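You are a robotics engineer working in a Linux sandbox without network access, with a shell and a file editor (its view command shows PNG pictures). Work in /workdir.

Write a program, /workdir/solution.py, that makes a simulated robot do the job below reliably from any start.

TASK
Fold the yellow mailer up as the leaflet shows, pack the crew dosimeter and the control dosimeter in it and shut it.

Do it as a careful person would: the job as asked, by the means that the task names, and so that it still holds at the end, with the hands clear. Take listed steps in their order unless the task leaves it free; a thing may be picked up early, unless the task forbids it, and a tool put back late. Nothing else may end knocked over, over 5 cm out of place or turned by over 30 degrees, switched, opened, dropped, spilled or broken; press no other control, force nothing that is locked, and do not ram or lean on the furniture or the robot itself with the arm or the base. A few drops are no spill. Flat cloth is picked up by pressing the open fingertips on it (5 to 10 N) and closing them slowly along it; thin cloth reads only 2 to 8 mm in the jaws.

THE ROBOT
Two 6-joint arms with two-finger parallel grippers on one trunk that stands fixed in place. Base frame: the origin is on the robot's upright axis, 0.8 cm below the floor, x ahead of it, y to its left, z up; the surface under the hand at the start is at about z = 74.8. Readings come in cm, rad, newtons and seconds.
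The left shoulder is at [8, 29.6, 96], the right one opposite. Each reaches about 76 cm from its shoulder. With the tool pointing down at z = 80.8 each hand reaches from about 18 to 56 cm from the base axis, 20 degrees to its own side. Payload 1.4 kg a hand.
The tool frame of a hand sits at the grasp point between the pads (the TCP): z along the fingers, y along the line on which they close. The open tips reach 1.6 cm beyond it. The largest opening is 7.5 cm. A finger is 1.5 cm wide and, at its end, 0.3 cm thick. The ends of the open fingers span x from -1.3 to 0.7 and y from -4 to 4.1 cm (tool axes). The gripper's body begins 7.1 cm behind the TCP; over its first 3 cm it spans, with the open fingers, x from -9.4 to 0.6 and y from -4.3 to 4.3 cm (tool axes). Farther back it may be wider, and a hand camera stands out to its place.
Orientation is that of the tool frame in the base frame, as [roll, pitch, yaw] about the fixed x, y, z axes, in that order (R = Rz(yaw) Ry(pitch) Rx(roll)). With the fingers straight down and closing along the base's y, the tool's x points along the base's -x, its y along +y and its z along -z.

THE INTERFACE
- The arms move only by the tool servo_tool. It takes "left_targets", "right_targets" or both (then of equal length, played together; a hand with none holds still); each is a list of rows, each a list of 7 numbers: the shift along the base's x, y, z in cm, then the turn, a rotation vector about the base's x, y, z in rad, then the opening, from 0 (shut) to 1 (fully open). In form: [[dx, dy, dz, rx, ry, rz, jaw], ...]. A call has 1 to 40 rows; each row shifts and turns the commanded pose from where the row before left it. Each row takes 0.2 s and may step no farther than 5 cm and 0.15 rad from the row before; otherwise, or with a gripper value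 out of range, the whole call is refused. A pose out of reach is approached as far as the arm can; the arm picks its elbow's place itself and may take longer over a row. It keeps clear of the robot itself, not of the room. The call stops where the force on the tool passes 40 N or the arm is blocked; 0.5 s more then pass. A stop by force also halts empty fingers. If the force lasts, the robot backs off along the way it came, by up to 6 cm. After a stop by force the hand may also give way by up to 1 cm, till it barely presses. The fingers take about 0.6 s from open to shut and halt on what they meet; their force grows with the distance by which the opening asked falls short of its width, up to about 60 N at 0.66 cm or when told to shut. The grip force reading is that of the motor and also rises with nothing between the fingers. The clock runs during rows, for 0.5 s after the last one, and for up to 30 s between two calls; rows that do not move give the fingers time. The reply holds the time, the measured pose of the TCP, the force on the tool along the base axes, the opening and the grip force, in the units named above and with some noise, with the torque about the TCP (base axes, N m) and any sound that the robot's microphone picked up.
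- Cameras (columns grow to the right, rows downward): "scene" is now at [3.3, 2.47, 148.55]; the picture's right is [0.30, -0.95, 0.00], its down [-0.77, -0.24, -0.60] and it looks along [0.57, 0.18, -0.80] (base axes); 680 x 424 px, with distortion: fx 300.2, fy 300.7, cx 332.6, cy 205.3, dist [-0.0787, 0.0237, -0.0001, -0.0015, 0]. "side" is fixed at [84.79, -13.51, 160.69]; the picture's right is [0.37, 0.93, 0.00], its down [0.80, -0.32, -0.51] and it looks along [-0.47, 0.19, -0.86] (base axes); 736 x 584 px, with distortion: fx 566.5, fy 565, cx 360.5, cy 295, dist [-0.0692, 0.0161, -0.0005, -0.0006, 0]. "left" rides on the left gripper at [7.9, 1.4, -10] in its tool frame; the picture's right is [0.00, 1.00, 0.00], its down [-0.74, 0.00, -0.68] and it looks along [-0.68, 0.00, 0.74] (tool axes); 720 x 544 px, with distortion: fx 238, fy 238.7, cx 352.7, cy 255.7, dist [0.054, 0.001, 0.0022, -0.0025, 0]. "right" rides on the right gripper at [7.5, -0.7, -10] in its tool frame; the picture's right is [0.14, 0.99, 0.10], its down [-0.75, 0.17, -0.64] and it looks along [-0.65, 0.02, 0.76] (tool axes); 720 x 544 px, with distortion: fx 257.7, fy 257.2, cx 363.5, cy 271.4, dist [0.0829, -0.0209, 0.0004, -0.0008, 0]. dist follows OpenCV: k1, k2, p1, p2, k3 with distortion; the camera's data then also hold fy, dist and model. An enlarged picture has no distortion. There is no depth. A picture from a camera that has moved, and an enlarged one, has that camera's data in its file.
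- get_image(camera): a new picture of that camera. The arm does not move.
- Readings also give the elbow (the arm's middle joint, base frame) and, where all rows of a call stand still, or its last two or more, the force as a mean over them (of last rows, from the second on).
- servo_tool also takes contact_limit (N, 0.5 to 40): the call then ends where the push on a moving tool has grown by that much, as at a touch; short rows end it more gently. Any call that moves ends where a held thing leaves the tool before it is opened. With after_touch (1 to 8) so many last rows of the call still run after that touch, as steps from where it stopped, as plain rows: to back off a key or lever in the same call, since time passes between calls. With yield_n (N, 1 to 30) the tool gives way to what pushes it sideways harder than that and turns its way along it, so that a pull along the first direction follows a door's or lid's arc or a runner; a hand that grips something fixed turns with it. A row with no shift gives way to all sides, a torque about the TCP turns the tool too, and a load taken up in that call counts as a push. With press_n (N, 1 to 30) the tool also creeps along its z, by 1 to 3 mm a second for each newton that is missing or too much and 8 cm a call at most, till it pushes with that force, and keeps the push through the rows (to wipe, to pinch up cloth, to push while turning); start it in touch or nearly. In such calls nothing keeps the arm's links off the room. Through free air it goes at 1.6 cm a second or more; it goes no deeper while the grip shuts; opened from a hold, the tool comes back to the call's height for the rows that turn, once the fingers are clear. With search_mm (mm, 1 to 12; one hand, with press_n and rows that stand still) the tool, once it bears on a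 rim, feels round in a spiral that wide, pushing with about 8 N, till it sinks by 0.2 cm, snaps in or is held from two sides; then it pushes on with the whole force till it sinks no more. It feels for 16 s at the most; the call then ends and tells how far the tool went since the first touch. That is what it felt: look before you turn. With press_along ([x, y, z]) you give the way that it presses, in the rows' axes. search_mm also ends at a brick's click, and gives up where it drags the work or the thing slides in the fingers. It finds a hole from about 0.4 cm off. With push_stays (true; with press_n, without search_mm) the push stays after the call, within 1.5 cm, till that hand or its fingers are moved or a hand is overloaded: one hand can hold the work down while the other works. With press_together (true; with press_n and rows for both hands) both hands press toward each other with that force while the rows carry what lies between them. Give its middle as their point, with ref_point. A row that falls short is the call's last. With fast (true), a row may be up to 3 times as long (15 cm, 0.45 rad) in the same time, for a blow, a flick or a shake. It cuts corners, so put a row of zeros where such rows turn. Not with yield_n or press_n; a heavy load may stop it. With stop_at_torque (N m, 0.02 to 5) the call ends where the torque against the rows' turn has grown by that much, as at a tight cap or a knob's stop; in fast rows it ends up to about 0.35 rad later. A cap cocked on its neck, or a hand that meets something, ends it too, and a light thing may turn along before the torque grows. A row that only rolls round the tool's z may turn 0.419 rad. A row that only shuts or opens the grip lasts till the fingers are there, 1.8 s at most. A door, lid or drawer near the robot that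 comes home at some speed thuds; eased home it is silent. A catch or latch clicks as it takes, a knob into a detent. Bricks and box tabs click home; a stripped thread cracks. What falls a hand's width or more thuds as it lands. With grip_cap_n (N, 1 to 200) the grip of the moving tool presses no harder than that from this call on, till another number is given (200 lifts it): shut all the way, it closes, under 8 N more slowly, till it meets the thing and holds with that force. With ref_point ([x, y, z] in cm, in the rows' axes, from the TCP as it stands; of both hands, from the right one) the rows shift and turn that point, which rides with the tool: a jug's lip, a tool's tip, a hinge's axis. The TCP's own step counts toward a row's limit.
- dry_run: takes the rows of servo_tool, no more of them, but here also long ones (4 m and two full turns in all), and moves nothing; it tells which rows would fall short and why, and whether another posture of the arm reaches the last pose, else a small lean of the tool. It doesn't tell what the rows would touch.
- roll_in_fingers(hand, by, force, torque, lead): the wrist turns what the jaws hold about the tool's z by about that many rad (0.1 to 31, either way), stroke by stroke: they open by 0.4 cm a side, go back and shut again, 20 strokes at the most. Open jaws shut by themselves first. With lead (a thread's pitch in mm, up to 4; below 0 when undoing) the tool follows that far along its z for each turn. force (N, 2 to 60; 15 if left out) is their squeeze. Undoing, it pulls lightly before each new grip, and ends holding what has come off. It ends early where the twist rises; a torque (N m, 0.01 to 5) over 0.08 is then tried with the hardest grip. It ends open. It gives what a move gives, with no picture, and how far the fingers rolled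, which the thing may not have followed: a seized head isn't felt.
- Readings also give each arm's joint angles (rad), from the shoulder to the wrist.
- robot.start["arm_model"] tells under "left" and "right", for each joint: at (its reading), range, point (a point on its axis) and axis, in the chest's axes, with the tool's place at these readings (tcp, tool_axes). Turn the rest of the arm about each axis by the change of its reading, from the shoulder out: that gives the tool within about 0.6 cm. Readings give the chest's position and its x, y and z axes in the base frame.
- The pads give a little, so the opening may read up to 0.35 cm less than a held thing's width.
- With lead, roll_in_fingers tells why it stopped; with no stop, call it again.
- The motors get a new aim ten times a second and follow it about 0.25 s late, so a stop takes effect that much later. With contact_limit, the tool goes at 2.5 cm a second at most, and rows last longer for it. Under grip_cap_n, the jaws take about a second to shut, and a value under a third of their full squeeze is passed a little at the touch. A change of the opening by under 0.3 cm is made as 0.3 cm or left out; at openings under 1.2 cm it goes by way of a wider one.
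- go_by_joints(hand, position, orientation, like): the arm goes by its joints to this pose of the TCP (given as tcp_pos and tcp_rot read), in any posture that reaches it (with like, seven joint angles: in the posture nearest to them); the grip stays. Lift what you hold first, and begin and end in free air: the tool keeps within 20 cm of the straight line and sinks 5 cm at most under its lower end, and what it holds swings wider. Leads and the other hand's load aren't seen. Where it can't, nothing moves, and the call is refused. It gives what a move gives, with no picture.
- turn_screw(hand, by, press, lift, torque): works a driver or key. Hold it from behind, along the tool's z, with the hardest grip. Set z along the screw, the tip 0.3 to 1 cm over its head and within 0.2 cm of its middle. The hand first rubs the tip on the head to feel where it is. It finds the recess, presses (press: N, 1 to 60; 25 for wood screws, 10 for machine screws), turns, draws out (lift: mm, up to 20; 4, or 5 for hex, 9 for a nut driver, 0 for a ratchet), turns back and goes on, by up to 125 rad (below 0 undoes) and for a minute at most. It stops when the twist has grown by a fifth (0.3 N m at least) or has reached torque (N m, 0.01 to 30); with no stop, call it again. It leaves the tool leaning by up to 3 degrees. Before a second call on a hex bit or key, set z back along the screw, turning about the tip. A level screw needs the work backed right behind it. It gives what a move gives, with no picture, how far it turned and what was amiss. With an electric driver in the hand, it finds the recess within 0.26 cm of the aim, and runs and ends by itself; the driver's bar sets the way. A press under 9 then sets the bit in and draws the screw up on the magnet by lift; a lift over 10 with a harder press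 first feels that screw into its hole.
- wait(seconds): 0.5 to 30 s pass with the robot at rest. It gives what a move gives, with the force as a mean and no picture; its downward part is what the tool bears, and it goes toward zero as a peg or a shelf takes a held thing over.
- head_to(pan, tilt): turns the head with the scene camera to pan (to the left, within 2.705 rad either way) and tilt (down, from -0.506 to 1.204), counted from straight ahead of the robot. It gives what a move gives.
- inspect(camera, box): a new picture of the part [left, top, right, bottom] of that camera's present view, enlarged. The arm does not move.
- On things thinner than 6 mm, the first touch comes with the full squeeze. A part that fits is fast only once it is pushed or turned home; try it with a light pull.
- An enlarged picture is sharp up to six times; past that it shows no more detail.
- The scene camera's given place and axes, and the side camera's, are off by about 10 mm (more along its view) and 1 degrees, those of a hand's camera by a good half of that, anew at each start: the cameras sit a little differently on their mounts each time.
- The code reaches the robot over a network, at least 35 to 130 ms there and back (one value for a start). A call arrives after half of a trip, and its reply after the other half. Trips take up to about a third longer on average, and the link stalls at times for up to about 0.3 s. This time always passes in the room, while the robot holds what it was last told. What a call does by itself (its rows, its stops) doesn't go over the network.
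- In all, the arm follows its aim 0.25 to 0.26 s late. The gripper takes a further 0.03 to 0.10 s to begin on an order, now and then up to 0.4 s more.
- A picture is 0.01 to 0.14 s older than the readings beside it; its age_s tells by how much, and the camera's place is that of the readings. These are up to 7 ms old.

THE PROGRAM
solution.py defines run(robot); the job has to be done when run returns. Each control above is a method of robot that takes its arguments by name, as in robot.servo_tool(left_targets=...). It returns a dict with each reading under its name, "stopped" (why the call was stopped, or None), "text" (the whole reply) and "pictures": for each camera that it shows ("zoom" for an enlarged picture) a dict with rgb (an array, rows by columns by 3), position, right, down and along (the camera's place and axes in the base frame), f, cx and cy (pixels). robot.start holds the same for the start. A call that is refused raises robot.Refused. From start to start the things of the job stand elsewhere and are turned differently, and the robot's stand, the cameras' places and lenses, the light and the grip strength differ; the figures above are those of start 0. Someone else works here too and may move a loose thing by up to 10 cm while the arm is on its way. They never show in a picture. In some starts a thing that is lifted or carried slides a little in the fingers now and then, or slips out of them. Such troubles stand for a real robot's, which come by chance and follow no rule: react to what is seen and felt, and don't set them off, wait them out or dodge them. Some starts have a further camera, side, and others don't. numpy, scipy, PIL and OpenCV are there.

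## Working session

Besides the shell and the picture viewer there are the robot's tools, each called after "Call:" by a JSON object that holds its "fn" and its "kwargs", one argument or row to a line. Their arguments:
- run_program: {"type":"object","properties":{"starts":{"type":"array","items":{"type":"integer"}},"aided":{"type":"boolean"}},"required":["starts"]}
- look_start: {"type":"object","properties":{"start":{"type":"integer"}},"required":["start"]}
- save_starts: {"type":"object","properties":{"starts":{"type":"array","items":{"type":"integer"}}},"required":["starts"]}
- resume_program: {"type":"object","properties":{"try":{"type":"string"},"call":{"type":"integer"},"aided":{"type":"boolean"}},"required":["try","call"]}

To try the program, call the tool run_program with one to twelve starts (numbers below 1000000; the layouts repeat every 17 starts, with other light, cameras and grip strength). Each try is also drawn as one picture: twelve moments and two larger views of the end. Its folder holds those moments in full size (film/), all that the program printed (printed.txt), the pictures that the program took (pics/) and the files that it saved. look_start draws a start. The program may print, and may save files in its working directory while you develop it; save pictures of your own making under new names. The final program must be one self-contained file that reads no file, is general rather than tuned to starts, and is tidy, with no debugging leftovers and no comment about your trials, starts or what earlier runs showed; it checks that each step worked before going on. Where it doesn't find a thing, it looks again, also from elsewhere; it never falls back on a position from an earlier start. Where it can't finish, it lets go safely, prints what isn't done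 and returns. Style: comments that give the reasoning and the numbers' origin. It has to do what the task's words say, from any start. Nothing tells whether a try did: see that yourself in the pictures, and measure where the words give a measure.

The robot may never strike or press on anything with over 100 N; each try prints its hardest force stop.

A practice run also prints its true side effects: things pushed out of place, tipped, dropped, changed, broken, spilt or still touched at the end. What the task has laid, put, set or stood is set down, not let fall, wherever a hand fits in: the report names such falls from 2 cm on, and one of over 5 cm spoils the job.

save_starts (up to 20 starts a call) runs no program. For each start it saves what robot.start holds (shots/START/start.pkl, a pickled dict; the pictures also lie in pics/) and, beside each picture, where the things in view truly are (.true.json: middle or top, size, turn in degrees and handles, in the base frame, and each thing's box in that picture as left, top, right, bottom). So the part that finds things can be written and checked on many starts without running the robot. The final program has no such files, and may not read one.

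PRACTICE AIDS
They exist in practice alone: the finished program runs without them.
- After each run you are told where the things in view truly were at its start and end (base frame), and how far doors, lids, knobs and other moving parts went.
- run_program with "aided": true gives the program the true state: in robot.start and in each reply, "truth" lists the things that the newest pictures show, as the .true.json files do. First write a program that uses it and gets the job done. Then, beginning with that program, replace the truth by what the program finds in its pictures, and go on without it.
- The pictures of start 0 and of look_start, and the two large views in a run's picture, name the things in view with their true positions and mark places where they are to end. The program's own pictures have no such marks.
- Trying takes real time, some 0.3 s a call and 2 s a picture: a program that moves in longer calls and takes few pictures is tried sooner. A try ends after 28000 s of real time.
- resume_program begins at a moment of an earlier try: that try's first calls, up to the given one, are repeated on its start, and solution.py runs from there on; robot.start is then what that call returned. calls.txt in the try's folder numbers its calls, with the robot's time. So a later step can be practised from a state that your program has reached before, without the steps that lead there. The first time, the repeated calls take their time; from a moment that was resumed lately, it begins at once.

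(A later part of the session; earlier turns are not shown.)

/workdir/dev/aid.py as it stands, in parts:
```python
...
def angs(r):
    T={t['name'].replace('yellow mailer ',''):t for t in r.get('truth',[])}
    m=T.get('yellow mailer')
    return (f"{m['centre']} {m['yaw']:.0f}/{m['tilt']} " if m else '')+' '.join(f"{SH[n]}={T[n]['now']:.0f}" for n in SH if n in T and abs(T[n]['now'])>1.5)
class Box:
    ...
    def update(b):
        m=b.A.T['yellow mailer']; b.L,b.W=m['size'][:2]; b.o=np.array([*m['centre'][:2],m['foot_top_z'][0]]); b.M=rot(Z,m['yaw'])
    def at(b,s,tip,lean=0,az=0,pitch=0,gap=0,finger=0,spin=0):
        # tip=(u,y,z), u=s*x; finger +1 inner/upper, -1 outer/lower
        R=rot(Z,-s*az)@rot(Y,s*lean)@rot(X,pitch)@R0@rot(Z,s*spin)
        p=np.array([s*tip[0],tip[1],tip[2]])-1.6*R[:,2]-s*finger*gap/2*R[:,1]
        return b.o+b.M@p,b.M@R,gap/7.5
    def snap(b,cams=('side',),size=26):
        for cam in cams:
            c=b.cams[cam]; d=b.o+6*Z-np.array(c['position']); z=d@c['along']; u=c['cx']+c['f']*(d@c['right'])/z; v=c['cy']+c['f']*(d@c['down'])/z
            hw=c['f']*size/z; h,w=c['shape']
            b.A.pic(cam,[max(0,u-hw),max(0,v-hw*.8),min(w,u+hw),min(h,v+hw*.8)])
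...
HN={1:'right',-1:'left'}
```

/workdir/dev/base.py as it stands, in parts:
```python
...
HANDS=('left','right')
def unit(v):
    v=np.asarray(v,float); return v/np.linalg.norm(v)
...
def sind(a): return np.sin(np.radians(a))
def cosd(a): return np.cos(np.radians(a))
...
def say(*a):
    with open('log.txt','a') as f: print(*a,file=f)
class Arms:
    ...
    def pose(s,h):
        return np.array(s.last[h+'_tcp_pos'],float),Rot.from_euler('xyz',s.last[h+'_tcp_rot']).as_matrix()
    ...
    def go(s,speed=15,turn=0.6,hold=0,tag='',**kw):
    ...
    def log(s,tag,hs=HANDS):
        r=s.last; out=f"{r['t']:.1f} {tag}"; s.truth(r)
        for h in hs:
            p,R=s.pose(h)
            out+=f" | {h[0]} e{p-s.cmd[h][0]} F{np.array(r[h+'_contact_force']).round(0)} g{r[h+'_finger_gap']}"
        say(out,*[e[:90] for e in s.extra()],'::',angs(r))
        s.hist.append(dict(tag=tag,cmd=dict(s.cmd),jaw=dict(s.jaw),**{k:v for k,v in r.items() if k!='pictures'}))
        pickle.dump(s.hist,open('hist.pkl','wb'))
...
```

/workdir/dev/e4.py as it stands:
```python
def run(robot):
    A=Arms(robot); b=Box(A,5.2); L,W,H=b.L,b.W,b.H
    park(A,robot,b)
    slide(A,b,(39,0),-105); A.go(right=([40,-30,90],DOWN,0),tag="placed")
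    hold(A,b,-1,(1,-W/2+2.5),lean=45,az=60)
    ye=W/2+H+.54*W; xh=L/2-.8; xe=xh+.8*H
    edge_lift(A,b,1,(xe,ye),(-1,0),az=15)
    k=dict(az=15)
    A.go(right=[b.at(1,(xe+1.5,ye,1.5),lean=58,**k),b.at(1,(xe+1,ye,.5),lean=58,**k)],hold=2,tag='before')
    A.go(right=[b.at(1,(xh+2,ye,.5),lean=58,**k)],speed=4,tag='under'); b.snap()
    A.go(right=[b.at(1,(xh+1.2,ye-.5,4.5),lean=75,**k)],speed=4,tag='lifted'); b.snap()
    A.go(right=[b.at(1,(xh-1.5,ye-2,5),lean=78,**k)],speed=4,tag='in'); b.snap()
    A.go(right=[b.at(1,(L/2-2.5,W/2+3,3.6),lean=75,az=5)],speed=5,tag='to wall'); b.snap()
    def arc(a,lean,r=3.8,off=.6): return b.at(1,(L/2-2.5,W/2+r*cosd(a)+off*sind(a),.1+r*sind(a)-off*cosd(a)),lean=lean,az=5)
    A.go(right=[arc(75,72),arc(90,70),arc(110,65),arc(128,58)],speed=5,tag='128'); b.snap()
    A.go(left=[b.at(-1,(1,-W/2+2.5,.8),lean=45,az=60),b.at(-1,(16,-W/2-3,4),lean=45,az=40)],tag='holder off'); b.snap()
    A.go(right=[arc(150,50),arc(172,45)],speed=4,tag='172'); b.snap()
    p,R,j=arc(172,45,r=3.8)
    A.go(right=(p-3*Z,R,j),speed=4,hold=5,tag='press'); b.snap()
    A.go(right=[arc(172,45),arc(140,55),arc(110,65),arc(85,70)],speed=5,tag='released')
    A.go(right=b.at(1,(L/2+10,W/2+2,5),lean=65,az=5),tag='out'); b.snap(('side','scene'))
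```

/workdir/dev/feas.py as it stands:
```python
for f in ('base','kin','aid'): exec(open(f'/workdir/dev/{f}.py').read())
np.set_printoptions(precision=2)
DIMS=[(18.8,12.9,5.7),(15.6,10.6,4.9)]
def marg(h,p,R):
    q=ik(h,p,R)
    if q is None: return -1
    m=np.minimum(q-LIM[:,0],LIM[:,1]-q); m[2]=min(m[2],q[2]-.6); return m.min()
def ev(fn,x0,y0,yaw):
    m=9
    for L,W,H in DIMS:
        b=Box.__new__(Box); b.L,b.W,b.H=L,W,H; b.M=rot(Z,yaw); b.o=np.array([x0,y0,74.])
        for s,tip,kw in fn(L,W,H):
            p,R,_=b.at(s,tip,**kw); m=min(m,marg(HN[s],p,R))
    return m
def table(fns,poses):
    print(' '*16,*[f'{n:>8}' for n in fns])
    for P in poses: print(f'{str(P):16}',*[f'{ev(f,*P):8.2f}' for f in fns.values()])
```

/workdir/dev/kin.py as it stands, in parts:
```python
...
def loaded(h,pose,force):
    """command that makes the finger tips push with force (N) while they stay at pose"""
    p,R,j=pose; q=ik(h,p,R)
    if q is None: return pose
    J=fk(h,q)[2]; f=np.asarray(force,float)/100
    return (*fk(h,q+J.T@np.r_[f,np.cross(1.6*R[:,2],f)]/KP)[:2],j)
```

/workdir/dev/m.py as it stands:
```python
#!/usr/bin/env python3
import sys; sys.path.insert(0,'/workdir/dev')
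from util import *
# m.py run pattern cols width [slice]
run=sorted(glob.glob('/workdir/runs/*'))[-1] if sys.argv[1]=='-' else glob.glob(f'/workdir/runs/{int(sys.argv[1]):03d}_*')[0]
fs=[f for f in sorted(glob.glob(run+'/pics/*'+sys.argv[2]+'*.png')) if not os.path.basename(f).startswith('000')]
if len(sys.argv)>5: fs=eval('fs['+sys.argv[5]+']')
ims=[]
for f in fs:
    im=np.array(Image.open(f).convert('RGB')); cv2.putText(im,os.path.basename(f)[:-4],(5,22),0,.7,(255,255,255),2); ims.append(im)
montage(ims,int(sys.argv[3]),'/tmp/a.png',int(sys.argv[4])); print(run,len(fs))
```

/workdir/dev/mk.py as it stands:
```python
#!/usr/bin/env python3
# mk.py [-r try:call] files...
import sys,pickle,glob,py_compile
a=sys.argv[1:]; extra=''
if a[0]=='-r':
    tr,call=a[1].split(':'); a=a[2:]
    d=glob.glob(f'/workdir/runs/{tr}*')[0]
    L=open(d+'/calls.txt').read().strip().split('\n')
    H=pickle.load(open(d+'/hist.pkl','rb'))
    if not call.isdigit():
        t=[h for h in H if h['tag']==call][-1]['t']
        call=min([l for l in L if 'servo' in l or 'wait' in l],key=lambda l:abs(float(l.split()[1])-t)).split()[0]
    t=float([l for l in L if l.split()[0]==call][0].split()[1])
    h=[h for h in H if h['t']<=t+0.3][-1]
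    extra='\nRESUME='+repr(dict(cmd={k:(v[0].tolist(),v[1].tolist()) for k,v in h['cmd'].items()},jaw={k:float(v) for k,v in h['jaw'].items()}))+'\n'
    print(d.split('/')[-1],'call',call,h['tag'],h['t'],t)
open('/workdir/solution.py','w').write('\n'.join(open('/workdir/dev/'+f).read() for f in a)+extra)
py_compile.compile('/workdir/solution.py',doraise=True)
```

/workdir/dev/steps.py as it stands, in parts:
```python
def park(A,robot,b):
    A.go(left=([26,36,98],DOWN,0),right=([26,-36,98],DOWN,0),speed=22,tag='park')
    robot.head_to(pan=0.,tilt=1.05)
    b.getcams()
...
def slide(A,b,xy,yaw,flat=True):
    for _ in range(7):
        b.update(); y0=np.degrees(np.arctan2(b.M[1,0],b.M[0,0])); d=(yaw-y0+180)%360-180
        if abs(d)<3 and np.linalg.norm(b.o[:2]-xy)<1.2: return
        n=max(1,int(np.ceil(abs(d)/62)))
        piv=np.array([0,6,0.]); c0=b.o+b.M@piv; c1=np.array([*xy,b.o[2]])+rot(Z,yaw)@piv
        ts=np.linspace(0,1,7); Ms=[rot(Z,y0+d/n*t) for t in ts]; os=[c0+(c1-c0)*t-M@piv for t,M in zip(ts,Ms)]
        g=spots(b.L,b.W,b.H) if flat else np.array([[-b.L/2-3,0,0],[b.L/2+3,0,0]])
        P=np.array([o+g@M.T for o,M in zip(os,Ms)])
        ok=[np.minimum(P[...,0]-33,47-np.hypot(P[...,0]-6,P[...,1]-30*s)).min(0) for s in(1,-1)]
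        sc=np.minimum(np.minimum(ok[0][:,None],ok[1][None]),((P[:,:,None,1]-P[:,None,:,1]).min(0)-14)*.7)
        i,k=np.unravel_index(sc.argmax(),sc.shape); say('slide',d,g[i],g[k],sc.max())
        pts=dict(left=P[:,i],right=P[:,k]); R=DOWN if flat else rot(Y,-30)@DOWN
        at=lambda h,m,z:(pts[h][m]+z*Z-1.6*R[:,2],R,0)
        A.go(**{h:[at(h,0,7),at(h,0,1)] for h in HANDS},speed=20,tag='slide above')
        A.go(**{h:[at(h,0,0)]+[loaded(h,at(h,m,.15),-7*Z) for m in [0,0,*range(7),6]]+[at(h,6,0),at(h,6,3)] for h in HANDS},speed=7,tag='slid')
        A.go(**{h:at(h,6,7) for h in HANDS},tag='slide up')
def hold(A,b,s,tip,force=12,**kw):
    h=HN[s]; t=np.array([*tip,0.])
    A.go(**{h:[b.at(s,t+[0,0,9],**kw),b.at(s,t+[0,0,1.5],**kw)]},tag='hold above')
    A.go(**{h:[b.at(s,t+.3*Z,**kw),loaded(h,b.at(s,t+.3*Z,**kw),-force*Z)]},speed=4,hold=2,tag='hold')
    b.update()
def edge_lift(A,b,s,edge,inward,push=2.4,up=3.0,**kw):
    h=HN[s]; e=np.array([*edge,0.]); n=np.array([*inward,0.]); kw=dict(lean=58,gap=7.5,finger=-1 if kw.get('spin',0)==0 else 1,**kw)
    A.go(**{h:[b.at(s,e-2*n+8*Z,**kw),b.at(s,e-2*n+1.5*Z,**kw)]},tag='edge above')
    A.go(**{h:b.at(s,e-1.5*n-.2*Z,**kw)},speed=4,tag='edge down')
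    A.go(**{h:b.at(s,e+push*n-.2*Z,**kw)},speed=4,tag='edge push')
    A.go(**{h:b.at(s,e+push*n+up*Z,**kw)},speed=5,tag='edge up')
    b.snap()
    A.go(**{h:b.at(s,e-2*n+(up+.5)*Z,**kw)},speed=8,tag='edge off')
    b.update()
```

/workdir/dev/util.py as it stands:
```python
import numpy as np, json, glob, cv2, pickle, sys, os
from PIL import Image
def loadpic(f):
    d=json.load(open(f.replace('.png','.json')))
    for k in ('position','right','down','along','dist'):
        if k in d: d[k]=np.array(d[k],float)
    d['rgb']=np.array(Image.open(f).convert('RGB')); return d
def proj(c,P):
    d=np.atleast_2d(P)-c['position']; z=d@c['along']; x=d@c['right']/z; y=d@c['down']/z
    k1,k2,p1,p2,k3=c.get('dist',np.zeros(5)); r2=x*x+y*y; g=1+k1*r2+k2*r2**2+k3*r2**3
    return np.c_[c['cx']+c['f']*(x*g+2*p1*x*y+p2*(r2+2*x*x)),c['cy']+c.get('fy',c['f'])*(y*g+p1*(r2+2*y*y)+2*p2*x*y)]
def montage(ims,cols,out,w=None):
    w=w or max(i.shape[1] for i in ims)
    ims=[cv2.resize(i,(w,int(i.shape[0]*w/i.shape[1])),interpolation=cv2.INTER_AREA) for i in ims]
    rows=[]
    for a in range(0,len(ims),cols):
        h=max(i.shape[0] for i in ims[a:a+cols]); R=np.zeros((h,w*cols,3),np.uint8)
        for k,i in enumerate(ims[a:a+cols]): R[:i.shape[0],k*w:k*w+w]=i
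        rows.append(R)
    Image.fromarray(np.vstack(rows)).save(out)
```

View /tmp/a.png

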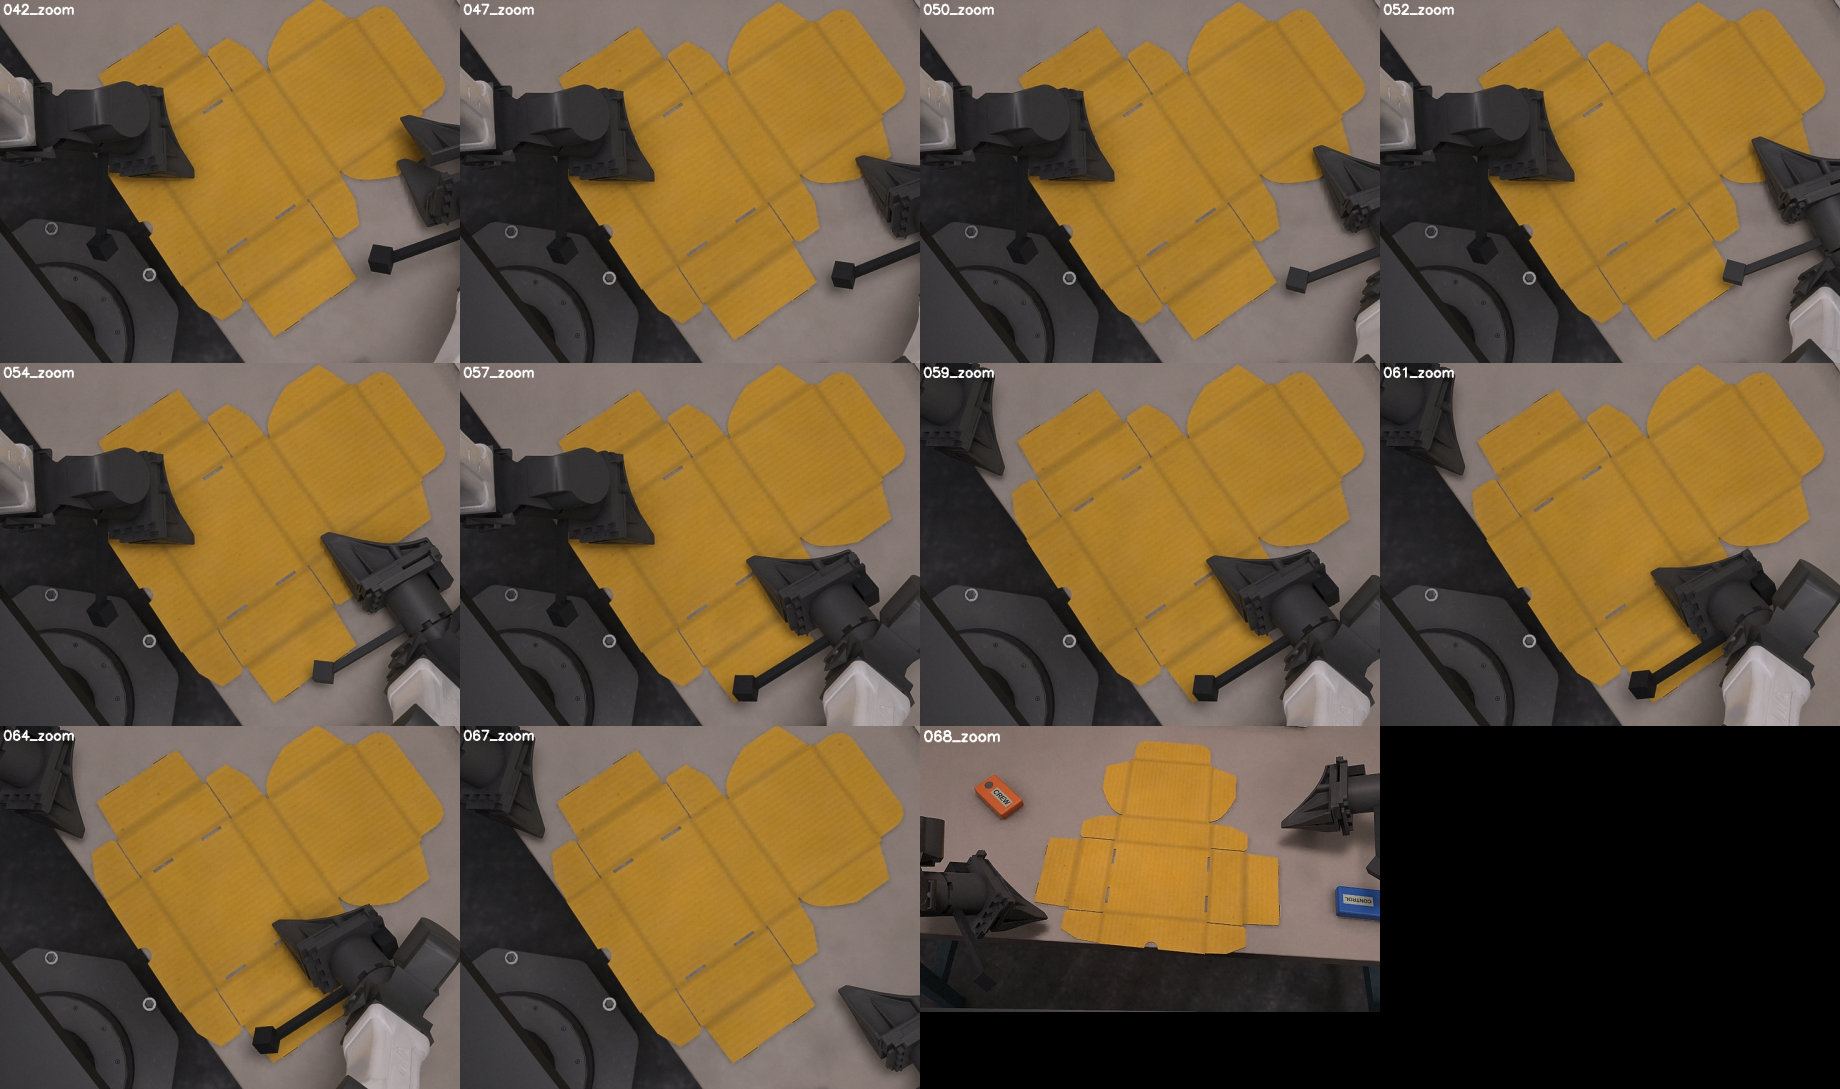

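```bash
cd /workdir/dev
cat > e6.py <<'E'
def tipm(A,b,s,finger):
    p,R=A.pose(HN[s]); t=p+1.6*R[:,2]+s*finger*A.last[HN[s]+'_finger_gap']/2*R[:,1]
    return (b.M.T@(t-b.o))*[s,1,1]
def run(robot):
    A=Arms(robot); b=Box(A,5.2); L,W=b.L,b.W
    park(A,robot,b)
    H=b.H=np.linalg.norm(np.subtract(A.T['right wall top']['pivot'],A.T['right outer wall']['pivot']))
    hold(A,b,-1,(4,1),force=15,lean=15)
    s=1; h='right'; n=np.array([-1.,0,0]); e=np.array([L/2+2*H+.45,1,0])
    for lean,gap,pitch in ((0,0,0),(10,7.5,0),(22,7.5,0),(35,7.5,0),(48,7.5,0),(56,7.5,0),(62,7.5,0),(-12,0,0),(15,7.5,25),(15,7.5,-20)):
        kw=dict(lean=lean,gap=gap,finger=-1,pitch=pitch); b.update(); N=b.M@n
        A.go(**{h:[b.at(s,e-1.5*n+5*Z,**kw),b.at(s,e-1.5*n+1.2*Z,**kw)]},tag='above')
        A.go(**{h:loaded(h,b.at(s,e-1.5*n,**kw),-3*Z)},speed=4,tag='down'); t0=tipm(A,b,s,-1)
        A.go(**{h:loaded(h,b.at(s,e+t0[2]*Z,**kw),-3*Z+7*N)},speed=4,turn=.15,tag='push'); t1=tipm(A,b,s,-1)
        A.go(**{h:loaded(h,b.at(s,e+(t0[2]+1.5)*Z,**kw),5*N)},speed=4,turn=.15,tag='up'); t2=tipm(A,b,s,-1); a=angs(A.last)
        A.go(**{h:[b.at(s,e+1.5*Z,**kw),b.at(s,e-2*n+2*Z,**kw)]},speed=6,tag='off')
        print(lean,gap,pitch,*[f'({t[0]-e[0]:.2f} {t[2]:.2f})' for t in(t0,t1,t2)],a,'>',angs(A.last)[24:])
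E
./mk.py base.py kin.py aid.py steps.py e6.py
```

```text
(no output)
```

Call:
{"fn": "run_program", "kwargs": {
  "starts": [2,6],
  "aided": true
}}

```text
start 2: the program ran to its end; ended at 89 s after 56 calls; force stops 0; side effects: cm box is still touched; picture: runs/019_start2/film.png
truly, at the start (base frame, cm): yellow mailer middle [41.5, 1.8, 74.5], turned -86.0 degrees; crew dosimeter middle [55.3, 28.2, 75.4], turned -135.0 degrees; yellow mailer inside top [42.0, 1.9, 74.6], turned -86.0 degrees; control dosimeter middle [35.5, -31.3, 75.4], turned 84.0 degrees; yellow mailer right front ear middle [33.3, -9.5, 74.5], turned to -0.0 degrees (shut 90.0, open 0.0); yellow mailer right wall top middle [42.4, -11.8, 74.5], turned to 0.0 degrees (shut 90.0, open 0.0); yellow mailer right outer wall middle [42.2, -9.0, 74.5], turned to 0.0 degrees (shut 90.0, open 0.0); yellow mailer right inner wall middle [42.6, -14.6, 74.5], turned to 0.0 degrees (shut 90.0, open 0.0); yellow mailer front wall middle [32.5, 1.3, 74.5], turned to 0.0 degrees (shut 90.0, open 0.0); yellow mailer right back ear middle [51.1, -8.4, 74.5], turned to 0.0 degrees (shut 90.0, open 0.0); yellow mailer left front ear middle [32.0, 12.0, 74.5], turned to -0.0 degrees (shut 90.0, open 0.0); yellow mailer back wall middle [50.6, 2.4, 74.5], turned to -0.0 degrees (shut 90.0, open 0.0); yellow mailer left outer wall middle [40.8, 12.6, 74.5], turned to 0.0 degrees (shut 90.0, open 0.0); yellow mailer left wall top middle [40.7, 15.5, 74.5], turned to 0.0 degrees (shut 90.0, open 0.0); yellow mailer right lid wing middle [60.4, -6.3, 74.5], turned to 0.0 degrees (shut 90.0, open 0.0); yellow mailer left back ear middle [49.7, 13.2, 74.5], turned to 0.0 degrees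 (shut 90.0, open 0.0)
truly, at the end (base frame, cm): yellow mailer middle [41.5, 2.2, 74.5], turned -87.0 degrees; crew dosimeter middle [55.3, 28.2, 75.4], turned -135.0 degrees; yellow mailer inside top [41.9, 2.2, 74.6], turned -87.0 degrees; control dosimeter middle [35.5, -31.3, 75.4], turned 84.0 degrees; yellow mailer right inner wall middle [42.4, -14.2, 74.6], turned to 0.9 degrees (shut 90.0, open 0.0); yellow mailer left outer wall middle [40.9, 13.0, 74.5], turned to 0.0 degrees (shut 90.0, open 0.0); yellow mailer right wall top middle [42.3, -11.5, 74.5], turned to 0.8 degrees (shut 90.0, open 0.0); yellow mailer right outer wall middle [42.1, -8.6, 74.5], turned to -0.0 degrees (shut 90.0, open 0.0); yellow mailer left wall top middle [40.7, 15.8, 74.5], turned to -0.0 degrees (shut 90.0, open 0.0); yellow mailer left back ear middle [49.8, 13.4, 74.5], turned to 0.0 degrees (shut 90.0, open 0.0); yellow mailer back wall middle [50.5, 2.7, 74.5], turned to 0.0 degrees (shut 90.0, open 0.0); yellow mailer right back ear middle [51.0, -8.1, 74.5], turned to 0.0 degrees (shut 90.0, open 0.0); yellow mailer left inner wall middle [40.5, 18.6, 74.5], turned to -0.0 degrees (shut 90.0, open 0.0); yellow mailer left front ear middle [32.0, 12.4, 74.5], turned to 0.0 degrees (shut 90.0, open 0.0); yellow mailer front wall middle [32.5, 1.6, 74.5], turned to 0.0 degrees (shut 90.0, open 0.0); yellow mailer right front ear middle [33.2, -9.1, 74.5], turned to 0.0 degrees (shut 90.0, open 0.0)
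truly, parts that move: yellow mailer right front ear turns from 90 (shut) to 0 (open) degrees: -0 at the start, -0 to -0 on the way, 0 at the end; yellow mailer right wall top turns from 90 (shut) to 0 (open) degrees: 0 at the start, -0.1 to 4.3 on the way, 0.8 at the end; yellow mailer right outer wall turns from 90 (shut) to 0 (open) degrees: 0 at the start, 0 to 4.6 on the way, -0 at the end; yellow mailer right inner wall turns from 90 (shut) to 0 (open) degrees: 0 at the start, 0 to 4 on the way, 0.9 at the end; yellow mailer front wall turns from 90 (shut) to 0 (open) degrees: 0 at the start, 0 to 0 on the way, 0 at the end; yellow mailer right back ear turns from 90 (shut) to 0 (open) degrees: 0 at the start, 0 to 0 on the way, 0 at the end; yellow mailer left front ear turns from 90 (shut) to 0 (open) degrees: -0 at the start, -0 to -0 on the way, 0 at the end; yellow mailer back wall turns from 90 (shut) to 0 (open) degrees: -0 at the start, -0 to -0 on the way, 0 at the end
0 0 0 (1.60 -0.05) (-0.54 0.04) (-1.78 1.11) [41.5, 1.8, 74.5] -86/0  > 
10 7.5 0 (1.77 0.02) (-0.84 0.07) (-0.78 1.03) [41.5, 1.9, 74.5] -86/0 rO=4 rT=2 rI=2 > 
22 7.5 0 (1.72 0.04) (-0.62 0.16) (-0.56 1.16) [41.5, 1.9, 74.5] -86/0 rO=4 rT=2 rI=2 > 
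35 7.5 0 (1.74 0.04) (-0.47 0.17) (-1.55 1.68) [41.5, 1.9, 74.5] -86/0  > 
48 7.5 0 (1.86 -0.01) (-0.44 0.14) (-1.41 1.77) [41.5, 1.9, 74.5] -86/0  > 
56 7.5 0 (1.86 0.00) (-0.44 0.12) (-1.39 1.73) [41.5, 2.0, 74.5] -86/0  > 
62 7.5 0 (1.82 -0.02) (-0.33 0.08) (-0.38 1.28) [41.5, 2.0, 74.5] -87/0 rO=3 rT=2 rI=2 > 
-12 0 0 (1.47 0.01) (-0.48 0.02) (-0.47 1.15) [41.5, 2.0, 74.5] -86/0 rO=3 rT=4 rI=4 > 
15 7.5 25 (1.69 0.62) (-0.80 0.75) (-0.80 1.78) [41.5, 2.1, 74.5] -87/0 rO=3 rT=2 rI=2 > 
IK! above right 6 9 0.01734832032754019 [0.2 1.2 0.7 1.5 1.3 0.1]
15 7.5 -20 (1.57 0.04) (-0.73 0.09) (-0.74 1.49) [41.5, 2.2, 74.5] -87/0 rO=5 rT=4 rI=4 >

start 6: the program ran to its end; ended at 88 s after 56 calls; force stops 0; side effects: cm box is still touched; picture: runs/019_start6/film.png
truly, at the start (base frame, cm): yellow mailer middle [38.7, -3.1, 73.4], turned -80.0 degrees; crew dosimeter middle [51.8, 21.9, 74.2], turned 178.0 degrees; yellow mailer inside top [39.2, -3.1, 73.5], turned -80.0 degrees; control dosimeter middle [52.6, -33.0, 74.2], turned 44.0 degrees; yellow mailer right front ear middle [32.0, -15.4, 73.4], turned to -0.0 degrees (shut 90.0, open 0.0); yellow mailer front wall middle [30.0, -4.7, 73.4], turned to 0.0 degrees (shut 90.0, open 0.0); yellow mailer right outer wall middle [40.7, -13.8, 73.4], turned to 0.0 degrees (shut 90.0, open 0.0); yellow mailer right wall top middle [41.1, -16.6, 73.4], turned to 0.0 degrees (shut 90.0, open 0.0); yellow mailer right inner wall middle [41.6, -19.2, 73.4], turned to 0.0 degrees (shut 90.0, open 0.0); yellow mailer right back ear middle [49.3, -12.3, 73.4], turned to 0.0 degrees (shut 90.0, open 0.0); yellow mailer left front ear middle [28.2, 6.0, 73.4], turned to -0.0 degrees (shut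 90.0, open 0.0); yellow mailer back wall middle [47.5, -1.6, 73.4], turned to -0.0 degrees (shut 90.0, open 0.0); yellow mailer left outer wall middle [36.8, 7.6, 73.4], turned to 0.0 degrees (shut 90.0, open 0.0); yellow mailer left wall top middle [36.3, 10.3, 73.4], turned to 0.0 degrees (shut 90.0, open 0.0); yellow mailer left inner wall middle [35.8, 13.0, 73.4], turned to 0.0 degrees (shut 90.0, open 0.0); yellow mailer left back ear middle [45.4, 9.1, 73.4], turned to 0.0 degrees (shut 90.0, open 0.0)
truly, at the end (base frame, cm): yellow mailer middle [38.6, -2.7, 73.4], turned -80.0 degrees; crew dosimeter middle [51.8, 21.9, 74.2], turned 178.0 degrees; yellow mailer inside top [39.1, -2.6, 73.5], turned -80.0 degrees; control dosimeter middle [52.7, -31.1, 74.2], turned 44.0 degrees; yellow mailer right inner wall middle [41.4, -18.8, 73.6], turned to 0.9 degrees (shut 90.0, open 0.0); yellow mailer left outer wall middle [36.8, 8.0, 73.5], turned to 0.0 degrees (shut 90.0, open 0.0); yellow mailer right wall top middle [40.9, -16.1, 73.5], turned to 0.8 degrees (shut 90.0, open 0.0); yellow mailer right outer wall middle [40.5, -13.4, 73.5], turned to 0.2 degrees (shut 90.0, open 0.0); yellow mailer left wall top middle [36.3, 10.7, 73.5], turned to -0.0 degrees (shut 90.0, open 0.0); yellow mailer left back ear middle [45.4, 9.5, 73.5], turned to 0.0 degrees (shut 90.0, open 0.0); yellow mailer back wall middle [47.4, -1.2, 73.4], turned to 0.0 degrees (shut 90.0, open 0.0); yellow mailer right back ear middle [49.1, -11.9, 73.5], turned to 0.0 degrees (shut 90.0, open 0.0); yellow mailer left inner wall middle [35.9, 13.4, 73.5], turned to -0.0 degrees (shut 90.0, open 0.0); yellow mailer left front ear middle [28.1, 6.5, 73.5], turned to 0.0 degrees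 (shut 90.0, open 0.0); yellow mailer front wall middle [29.9, -4.2, 73.5], turned to 0.0 degrees (shut 90.0, open 0.0); yellow mailer right front ear middle [31.8, -14.9, 73.5], turned to 0.0 degrees (shut 90.0, open 0.0)
truly, parts that move: yellow mailer right front ear turns from 90 (shut) to 0 (open) degrees: -0 at the start, -0 to -0 on the way, 0 at the end; yellow mailer front wall turns from 90 (shut) to 0 (open) degrees: 0 at the start, 0 to 0 on the way, 0 at the end; yellow mailer right outer wall turns from 90 (shut) to 0 (open) degrees: 0 at the start, 0 to 8.5 on the way, 0.2 at the end; yellow mailer right wall top turns from 90 (shut) to 0 (open) degrees: 0 at the start, 0 to 4.7 on the way, 0.8 at the end; yellow mailer right inner wall turns from 90 (shut) to 0 (open) degrees: 0 at the start, 0 to 4.5 on the way, 0.9 at the end; yellow mailer right back ear turns from 90 (shut) to 0 (open) degrees: 0 at the start, 0 to 0 on the way, 0 at the end; yellow mailer left front ear turns from 90 (shut) to 0 (open) degrees: -0 at the start, -0 to -0 on the way, 0 at the end; yellow mailer back wall turns from 90 (shut) to 0 (open) degrees: -0 at the start, -0 to -0 on the way, 0 at the end
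0 0 0 (1.54 -0.04) (-0.48 -0.02) (-0.46 1.13) [38.7, -3.1, 73.4] -80/0 rO=4 rT=2 rI=2 >  
10 7.5 0 (1.73 0.04) (-0.72 0.08) (-0.73 1.30) [38.7, -3.0, 73.4] -80/0 rO=4 rT=3 rI=3 >  
22 7.5 0 (1.73 0.01) (-0.61 0.08) (-0.60 1.31) [38.7, -3.0, 73.4] -80/0 rO=4 rT=3 rI=3 >  
35 7.5 0 (1.71 -0.01) (-0.58 0.08) (-1.88 1.63) [38.7, -3.0, 73.4] -80/0  >  
48 7.5 0 (1.75 -0.02) (-0.95 0.07) (-1.34 1.67) [38.7, -3.0, 73.4] -80/0 rO=8 rT=4 rI=4 >  
56 7.5 0 (1.78 0.02) (-0.73 0.05) (-1.50 1.91) [38.7, -2.8, 73.4] -80/0  >  
62 7.5 0 (1.69 0.07) (-0.47 0.12) (-1.24 1.84) [38.7, -2.8, 73.4] -80/0  >  
-12 0 0 (1.40 0.09) (-0.35 0.07) (-0.35 1.23) [38.7, -2.8, 73.4] -80/0 rO=4 rT=5 rI=4 >  
15 7.5 25 (1.59 0.23) (-0.71 0.30) (-0.64 1.31) [38.6, -2.7, 73.4] -80/0 rO=3 rT=2 rI=2 >  
15 7.5 -20 (1.54 0.40) (-0.50 0.42) (-0.50 1.66) [38.6, -2.7, 73.4] -80/0 rO=4 rT=4 rI=4 >
```

```bash
cd /workdir/dev
python3 - <<'E'
s=open('steps.py').read()
a=s.index("        A.go(**{h:[at(h,0,0)]+"); z=s.index("def hold(")
s=s[:a]+'''        dr={h:unit(pts[h][-1]-pts[h][-2]) for h in HANDS}
        A.go(**{h:[at(h,0,0.2),loaded(h,at(h,0,.15),-5*Z)]+[loaded(h,at(h,m,.15),-5*Z+3*unit(pts[h][m]-pts[h][m-1])) for m in range(1,7)] for h in HANDS},speed=7,tag='slid')
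        say('   tips',*[A.pose(h)[0]-at(h,6,0)[0] for h in HANDS])
        A.go(**{h:[(A.pose(h)[0],R,0),(A.pose(h)[0]+7*Z,R,0)] for h in HANDS},speed=8,tag='slide up')
'''+s[z:]
s=s[:s.index('def edge_lift')]+'''def edge_lift(A,b,s,edge,inward,length,upto=65,**kw):
    h=HN[s]; e=np.array([*edge,0.]); n=np.array([*inward,0.]); N=b.M@(n*[s,1,1]); kw=dict(dict(lean=14,gap=4,finger=-1 if kw.get('spin',0)==0 else 1),**kw)
    A.go(**{h:[b.at(s,e-1.5*n+8*Z,**kw),b.at(s,e-1.5*n+1.5*Z,**kw)]},tag='edge above')
    A.go(**{h:[loaded(h,b.at(s,e-1.5*n,**kw),-3*Z),loaded(h,b.at(s,e+.3*n,**kw),-3*Z+7*N)]},speed=4,turn=.2,tag='edge push')
    A.go(**{h:[loaded(h,b.at(s,e+(.3+length*(1-cosd(a)))*n+length*sind(a)*Z,**kw),max(0,5-a/15)*N) for a in np.linspace(0,upto,6)[1:]]},speed=4,turn=.2,tag='edge up')
    b.snap()
    A.go(**{h:b.at(s,e+.3*length*n+(length+2)*Z,**kw)},speed=8,tag='edge off')
    b.update()
'''
s=s.replace("abs(d)<3 and np.linalg.norm(b.o[:2]-xy)<1.2","abs(d)<5 and np.linalg.norm(b.o[:2]-xy)<1.5").replace('range(7):\n        b.update','range(5):\n        b.update')
open('steps.py','w').write(s)
s=open('e4.py').read()
s=s.replace("edge_lift(A,b,1,(xe,ye),(-1,0),az=15)","edge_lift(A,b,1,(xe,ye),(-1,0),.8*H,pitch=20)")
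s=s.replace("A.go(right=[b.at(1,(xe+1.5,ye,1.5),lean=58,**k)","A.go(right=[b.at(1,(xe+2,ye,5),lean=58,**k),b.at(1,(xe+1.5,ye,1.5),lean=58,**k)")
open('e4.py','w').write(s)
E
./mk.py base.py kin.py aid.py steps.py e4.py
cat > lg.sh <<'E'
#!/bin/bash
# last run's logs
n=$(ls /workdir/runs | tail -1 | cut -c1-3)
for d in /workdir/runs/${n}_start${2:-*}; do echo $d; grep -Ev "${1:-above|park}" $d/log.txt | cut -c1-${3:-170}; done
E
chmod +x lg.sh
```

```text
(no output)
```

Call:
{"fn": "run_program", "kwargs": {
  "starts": [2],
  "aided": true
}}

```text
start 2: the program ran to its end; ended at 51 s after 36 calls; force stops 0; side effects: none; picture: runs/020_start2/film.png
truly, at the start (base frame, cm): yellow mailer middle [41.5, 1.8, 74.5], turned -86.0 degrees; crew dosimeter middle [55.3, 28.2, 75.4], turned -135.0 degrees; yellow mailer inside top [42.0, 1.9, 74.6], turned -86.0 degrees; control dosimeter middle [35.5, -31.3, 75.4], turned 84.0 degrees; yellow mailer right front ear middle [33.3, -9.5, 74.5], turned to -0.0 degrees (shut 90.0, open 0.0); yellow mailer right wall top middle [42.4, -11.8, 74.5], turned to 0.0 degrees (shut 90.0, open 0.0); yellow mailer right outer wall middle [42.2, -9.0, 74.5], turned to 0.0 degrees (shut 90.0, open 0.0); yellow mailer right inner wall middle [42.6, -14.6, 74.5], turned to 0.0 degrees (shut 90.0, open 0.0); yellow mailer front wall middle [32.5, 1.3, 74.5], turned to 0.0 degrees (shut 90.0, open 0.0); yellow mailer right back ear middle [51.1, -8.4, 74.5], turned to 0.0 degrees (shut 90.0, open 0.0); yellow mailer left front ear middle [32.0, 12.0, 74.5], turned to -0.0 degrees (shut 90.0, open 0.0); yellow mailer back wall middle [50.6, 2.4, 74.5], turned to -0.0 degrees (shut 90.0, open 0.0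); yellow mailer left outer wall middle [40.8, 12.6, 74.5], turned to 0.0 degrees (shut 90.0, open 0.0); yellow mailer left wall top middle [40.7, 15.5, 74.5], turned to 0.0 degrees (shut 90.0, open 0.0); yellow mailer right lid wing middle [60.4, -6.3, 74.5], turned to 0.0 degrees (shut 90.0, open 0.0); yellow mailer left back ear middle [49.7, 13.2, 74.5], turned to 0.0 degrees (shut 90.0, open 0.0)
truly, at the end (base frame, cm): yellow mailer middle [39.7, -0.4, 74.5], turned -106.0 degrees; crew dosimeter middle [55.3, 28.2, 75.4], turned -135.0 degrees; yellow mailer inside top [40.2, -0.5, 74.6], turned -106.0 degrees; control dosimeter middle [35.5, -31.3, 75.4], turned 84.0 degrees; yellow mailer left front ear middle [34.2, 12.5, 74.5], turned to 0.0 degrees (shut 90.0, open 0.0); yellow mailer right back ear middle [45.2, -13.3, 74.5], turned to 0.0 degrees (shut 90.0, open 0.0); yellow mailer right inner wall middle [35.1, -16.2, 74.5], turned to 0.0 degrees (shut 90.0, open 0.0); yellow mailer left inner wall middle [44.3, 15.4, 74.5], turned to -0.0 degrees (shut 90.0, open 0.0); yellow mailer right wall top middle [35.9, -13.5, 74.5], turned to 0.0 degrees (shut 90.0, open 0.0); yellow mailer left wall top middle [43.6, 12.7, 74.5], turned to 0.1 degrees (shut 90.0, open 0.0); yellow mailer left outer wall middle [42.8, 10.0, 74.5], turned to 0.0 degrees (shut 90.0, open 0.0); yellow mailer right outer wall middle [36.7, -10.8, 74.5], turned to 0.0 degrees (shut 90.0, open 0.0); yellow mailer right lid wing middle [54.6, -14.5, 74.5], turned to 0.0 degrees (shut 90.0, open 0.0); yellow mailer front wall middle [31.1, 2.1, 74.5], turned to 0.0 degrees (shut 90.0, open 0.0); yellow mailer right front ear middle [28.1, -8.3, 74.5], turned to 0.0 degrees (shut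 90.0, open 0.0); yellow mailer back wall middle [48.4, -3.0, 74.5], turned to -0.0 degrees (shut 90.0, open 0.0)
truly, parts that move: yellow mailer right front ear turns from 90 (shut) to 0 (open) degrees: -0 at the start, -0 to -0 on the way, 0 at the end; yellow mailer right wall top turns from 90 (shut) to 0 (open) degrees: 0 at the start, 0 to 0 on the way, 0 at the end; yellow mailer right outer wall turns from 90 (shut) to 0 (open) degrees: 0 at the start, 0 to 0 on the way, 0 at the end; yellow mailer right inner wall turns from 90 (shut) to 0 (open) degrees: 0 at the start, 0 to 0 on the way, 0 at the end; yellow mailer front wall turns from 90 (shut) to 0 (open) degrees: 0 at the start, 0 to 0 on the way, 0 at the end; yellow mailer right back ear turns from 90 (shut) to 0 (open) degrees: 0 at the start, 0 to 0 on the way, 0 at the end; yellow mailer left front ear turns from 90 (shut) to 0 (open) degrees: -0 at the start, -0 to -0 on the way, 0 at the end; yellow mailer back wall turns from 90 (shut) to 0 (open) degrees: -0 at the start, -0 to -0 on the way, -0 at the end
```

```bash
cd /workdir && dev/lg.sh; dev/m.py - zoom 4 360
```

```text
/workdir/runs/020_start2
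slide -19.0 [-12.  -2.   0.] [8. 0. 0.] 3.784828030951161
8.9 slid | l e[-0.7  0.3  0.9] F[-2.  2.  3.] g0.0 | r e[1.  0.7 1.3] F[2. 1. 6.] g0.0 :: [38.4, -0.4, 74.5] -108/0 
   tips [ 0.9 -1.   0.2] [-1.6 -0.6  0.3]
11.0 slide up | l e[-0.1  0.1 -0.3] F[ 1. -0. -1.] g0.0 | r e[-0.2 -0.1 -0.3] F[-2. -1. -0.] g0.0 :: [38.4, -0.4, 74.5] -108/0 
13.2 placed | r e[ 0. -0. -0.] F[-3. -0. -1.] g0.0 :: [38.4, -0.4, 74.5] -108/0 
19.8 hold | l e[ 5.1 -4.9  6.3] F[-0.  1. 15.] g0.0 :: [39.1, -1.0, 74.5] -108/0 
25.5 edge push | r e[ 0.1 -0.2  0.5] F[ 2. -1.  1.] g4.0 :: [39.3, -0.8, 74.5] -106/0 
27.5 edge up | r e[ 0.  -0.1 -0.1] F[ 0. -0. -0.] g4.0 :: [39.3, -0.8, 74.5] -106/0 
28.6 edge off | r e[ 0.1  0.  -0.2] F[ 2.  0. -0.] g4.0 :: [39.3, -0.8, 74.5] -106/0 
31.6 before | r e[-0.1 -0.1  0.3] F[-1. -1.  0.] g0.0 :: [39.3, -0.8, 74.5] -106/0 
32.9 under | r e[-0.  -0.1  0.3] F[-0. -1.  0.] g0.0 :: [39.3, -0.8, 74.5] -106/0 
34.6 lifted | r e[0.3 0.1 0.3] F[0. 0. 0.] g0.0 :: [39.3, -0.8, 74.5] -106/0 
36.0 in | r e[ 0.1 -0.   0.3] F[-1.  0.  2.] g0.0 :: [39.3, -0.8, 74.5] -106/0 
38.3 to wall | r e[ 0.2 -0.1 -0.2] F[ 1. -0. -1.] g0.0 :: [39.3, -0.8, 74.5] -106/0 
40.5 128 | r e[ 0.2  0.1 -0.1] F[ 0.  1. -1.] g0.0 :: [39.3, -0.8, 74.5] -106/0 
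43.2 holder off | l e[-0.2  0.1 -0.3] F[-1. -0.  0.] g0.0 :: [39.4, -0.8, 74.5] -107/0 
44.7 172 | r e[-0.1 -0.  -0.2] F[ 2. -1. -1.] g0.0 :: [39.4, -0.8, 74.5] -107/0 
47.2 press | r e[1.1 0.9 2.3] F[-1. -1.  6.] g0.0 :: [39.8, -0.4, 74.5] -106/0 
49.6 released | r e[0.  0.1 0.1] F[-1. -1.  2.] g0.0 :: [39.7, -0.4, 74.5] -106/0 
51.2 out | r e[-0.2  0.1 -0.4] F[ 0.  1. -0.] g0.0 :: [39.7, -0.4, 74.5] -106/0 
/workdir/runs/020_start2 11
```

View /tmp/a.png

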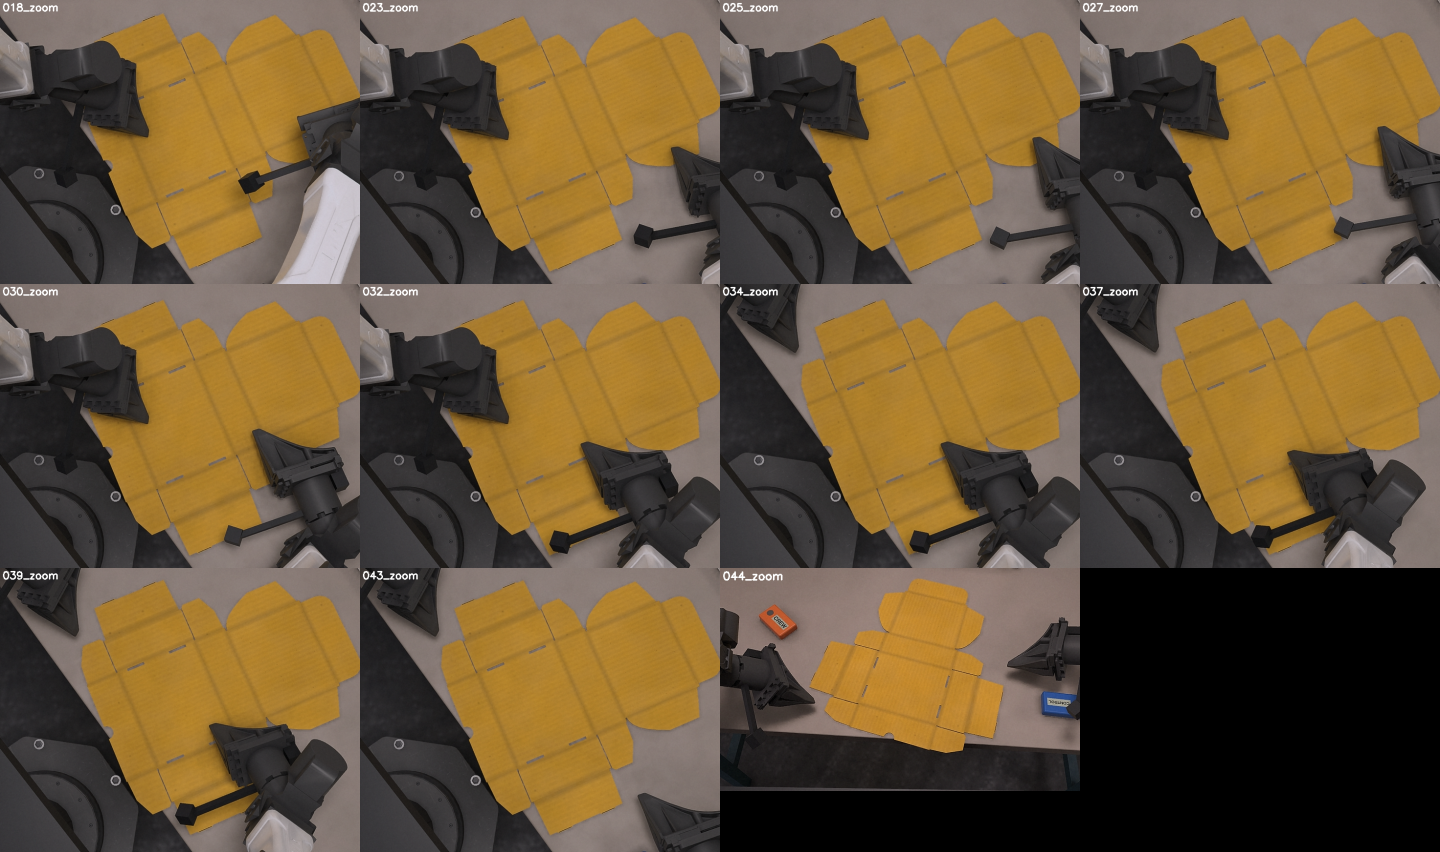

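```bash
cd /workdir/dev
sed -i 's/-5\*Z+3\*unit/-5*Z+2*unit/' steps.py
python3 - <<'E'
s=open('steps.py').read()
s=s.replace('''    b.update()
def edge_lift''','''    b.update(); b.held=(h,b.at(s,t+.3*Z,**kw))
def unhold(A,b,up=7,then=[]):
    h,(p,R,j)=b.held; p=A.pose(h)[0]
    A.go(**{h:[(p,R,j),(p+up*Z,R,j)]+then},speed=9,tag='unhold')
def edge_lift''')
open('steps.py','w').write(s)
s=open('e4.py').read()
s=s.replace("    hold(A,b,-1,(1,-W/2+2.5),lean=45,az=60)\n","")
s=s.replace("    edge_lift(A,b,1,(xe,ye),(-1,0),.8*H,pitch=20)\n","""    hold(A,b,-1,(4,ye-1),lean=15,pitch=20,force=15)
    edge_lift(A,b,1,(xe,ye),(-1,0),.8*H,pitch=20)
    unhold(A,b)
    hold(A,b,-1,(0,-W/2+2.5),lean=45,az=60,force=10)
""")
s=s.replace("A.go(left=[b.at(-1,(1,-W/2+2.5,.8),lean=45,az=60),b.at(-1,(16,-W/2-3,4),lean=45,az=40)],tag='holder off')","unhold(A,b,1,[b.at(-1,(16,-W/2-3,4),lean=45,az=40)])")
open('e4.py','w').write(s)
E
./mk.py base.py kin.py aid.py steps.py e4.py
```

```text
(no output)
```

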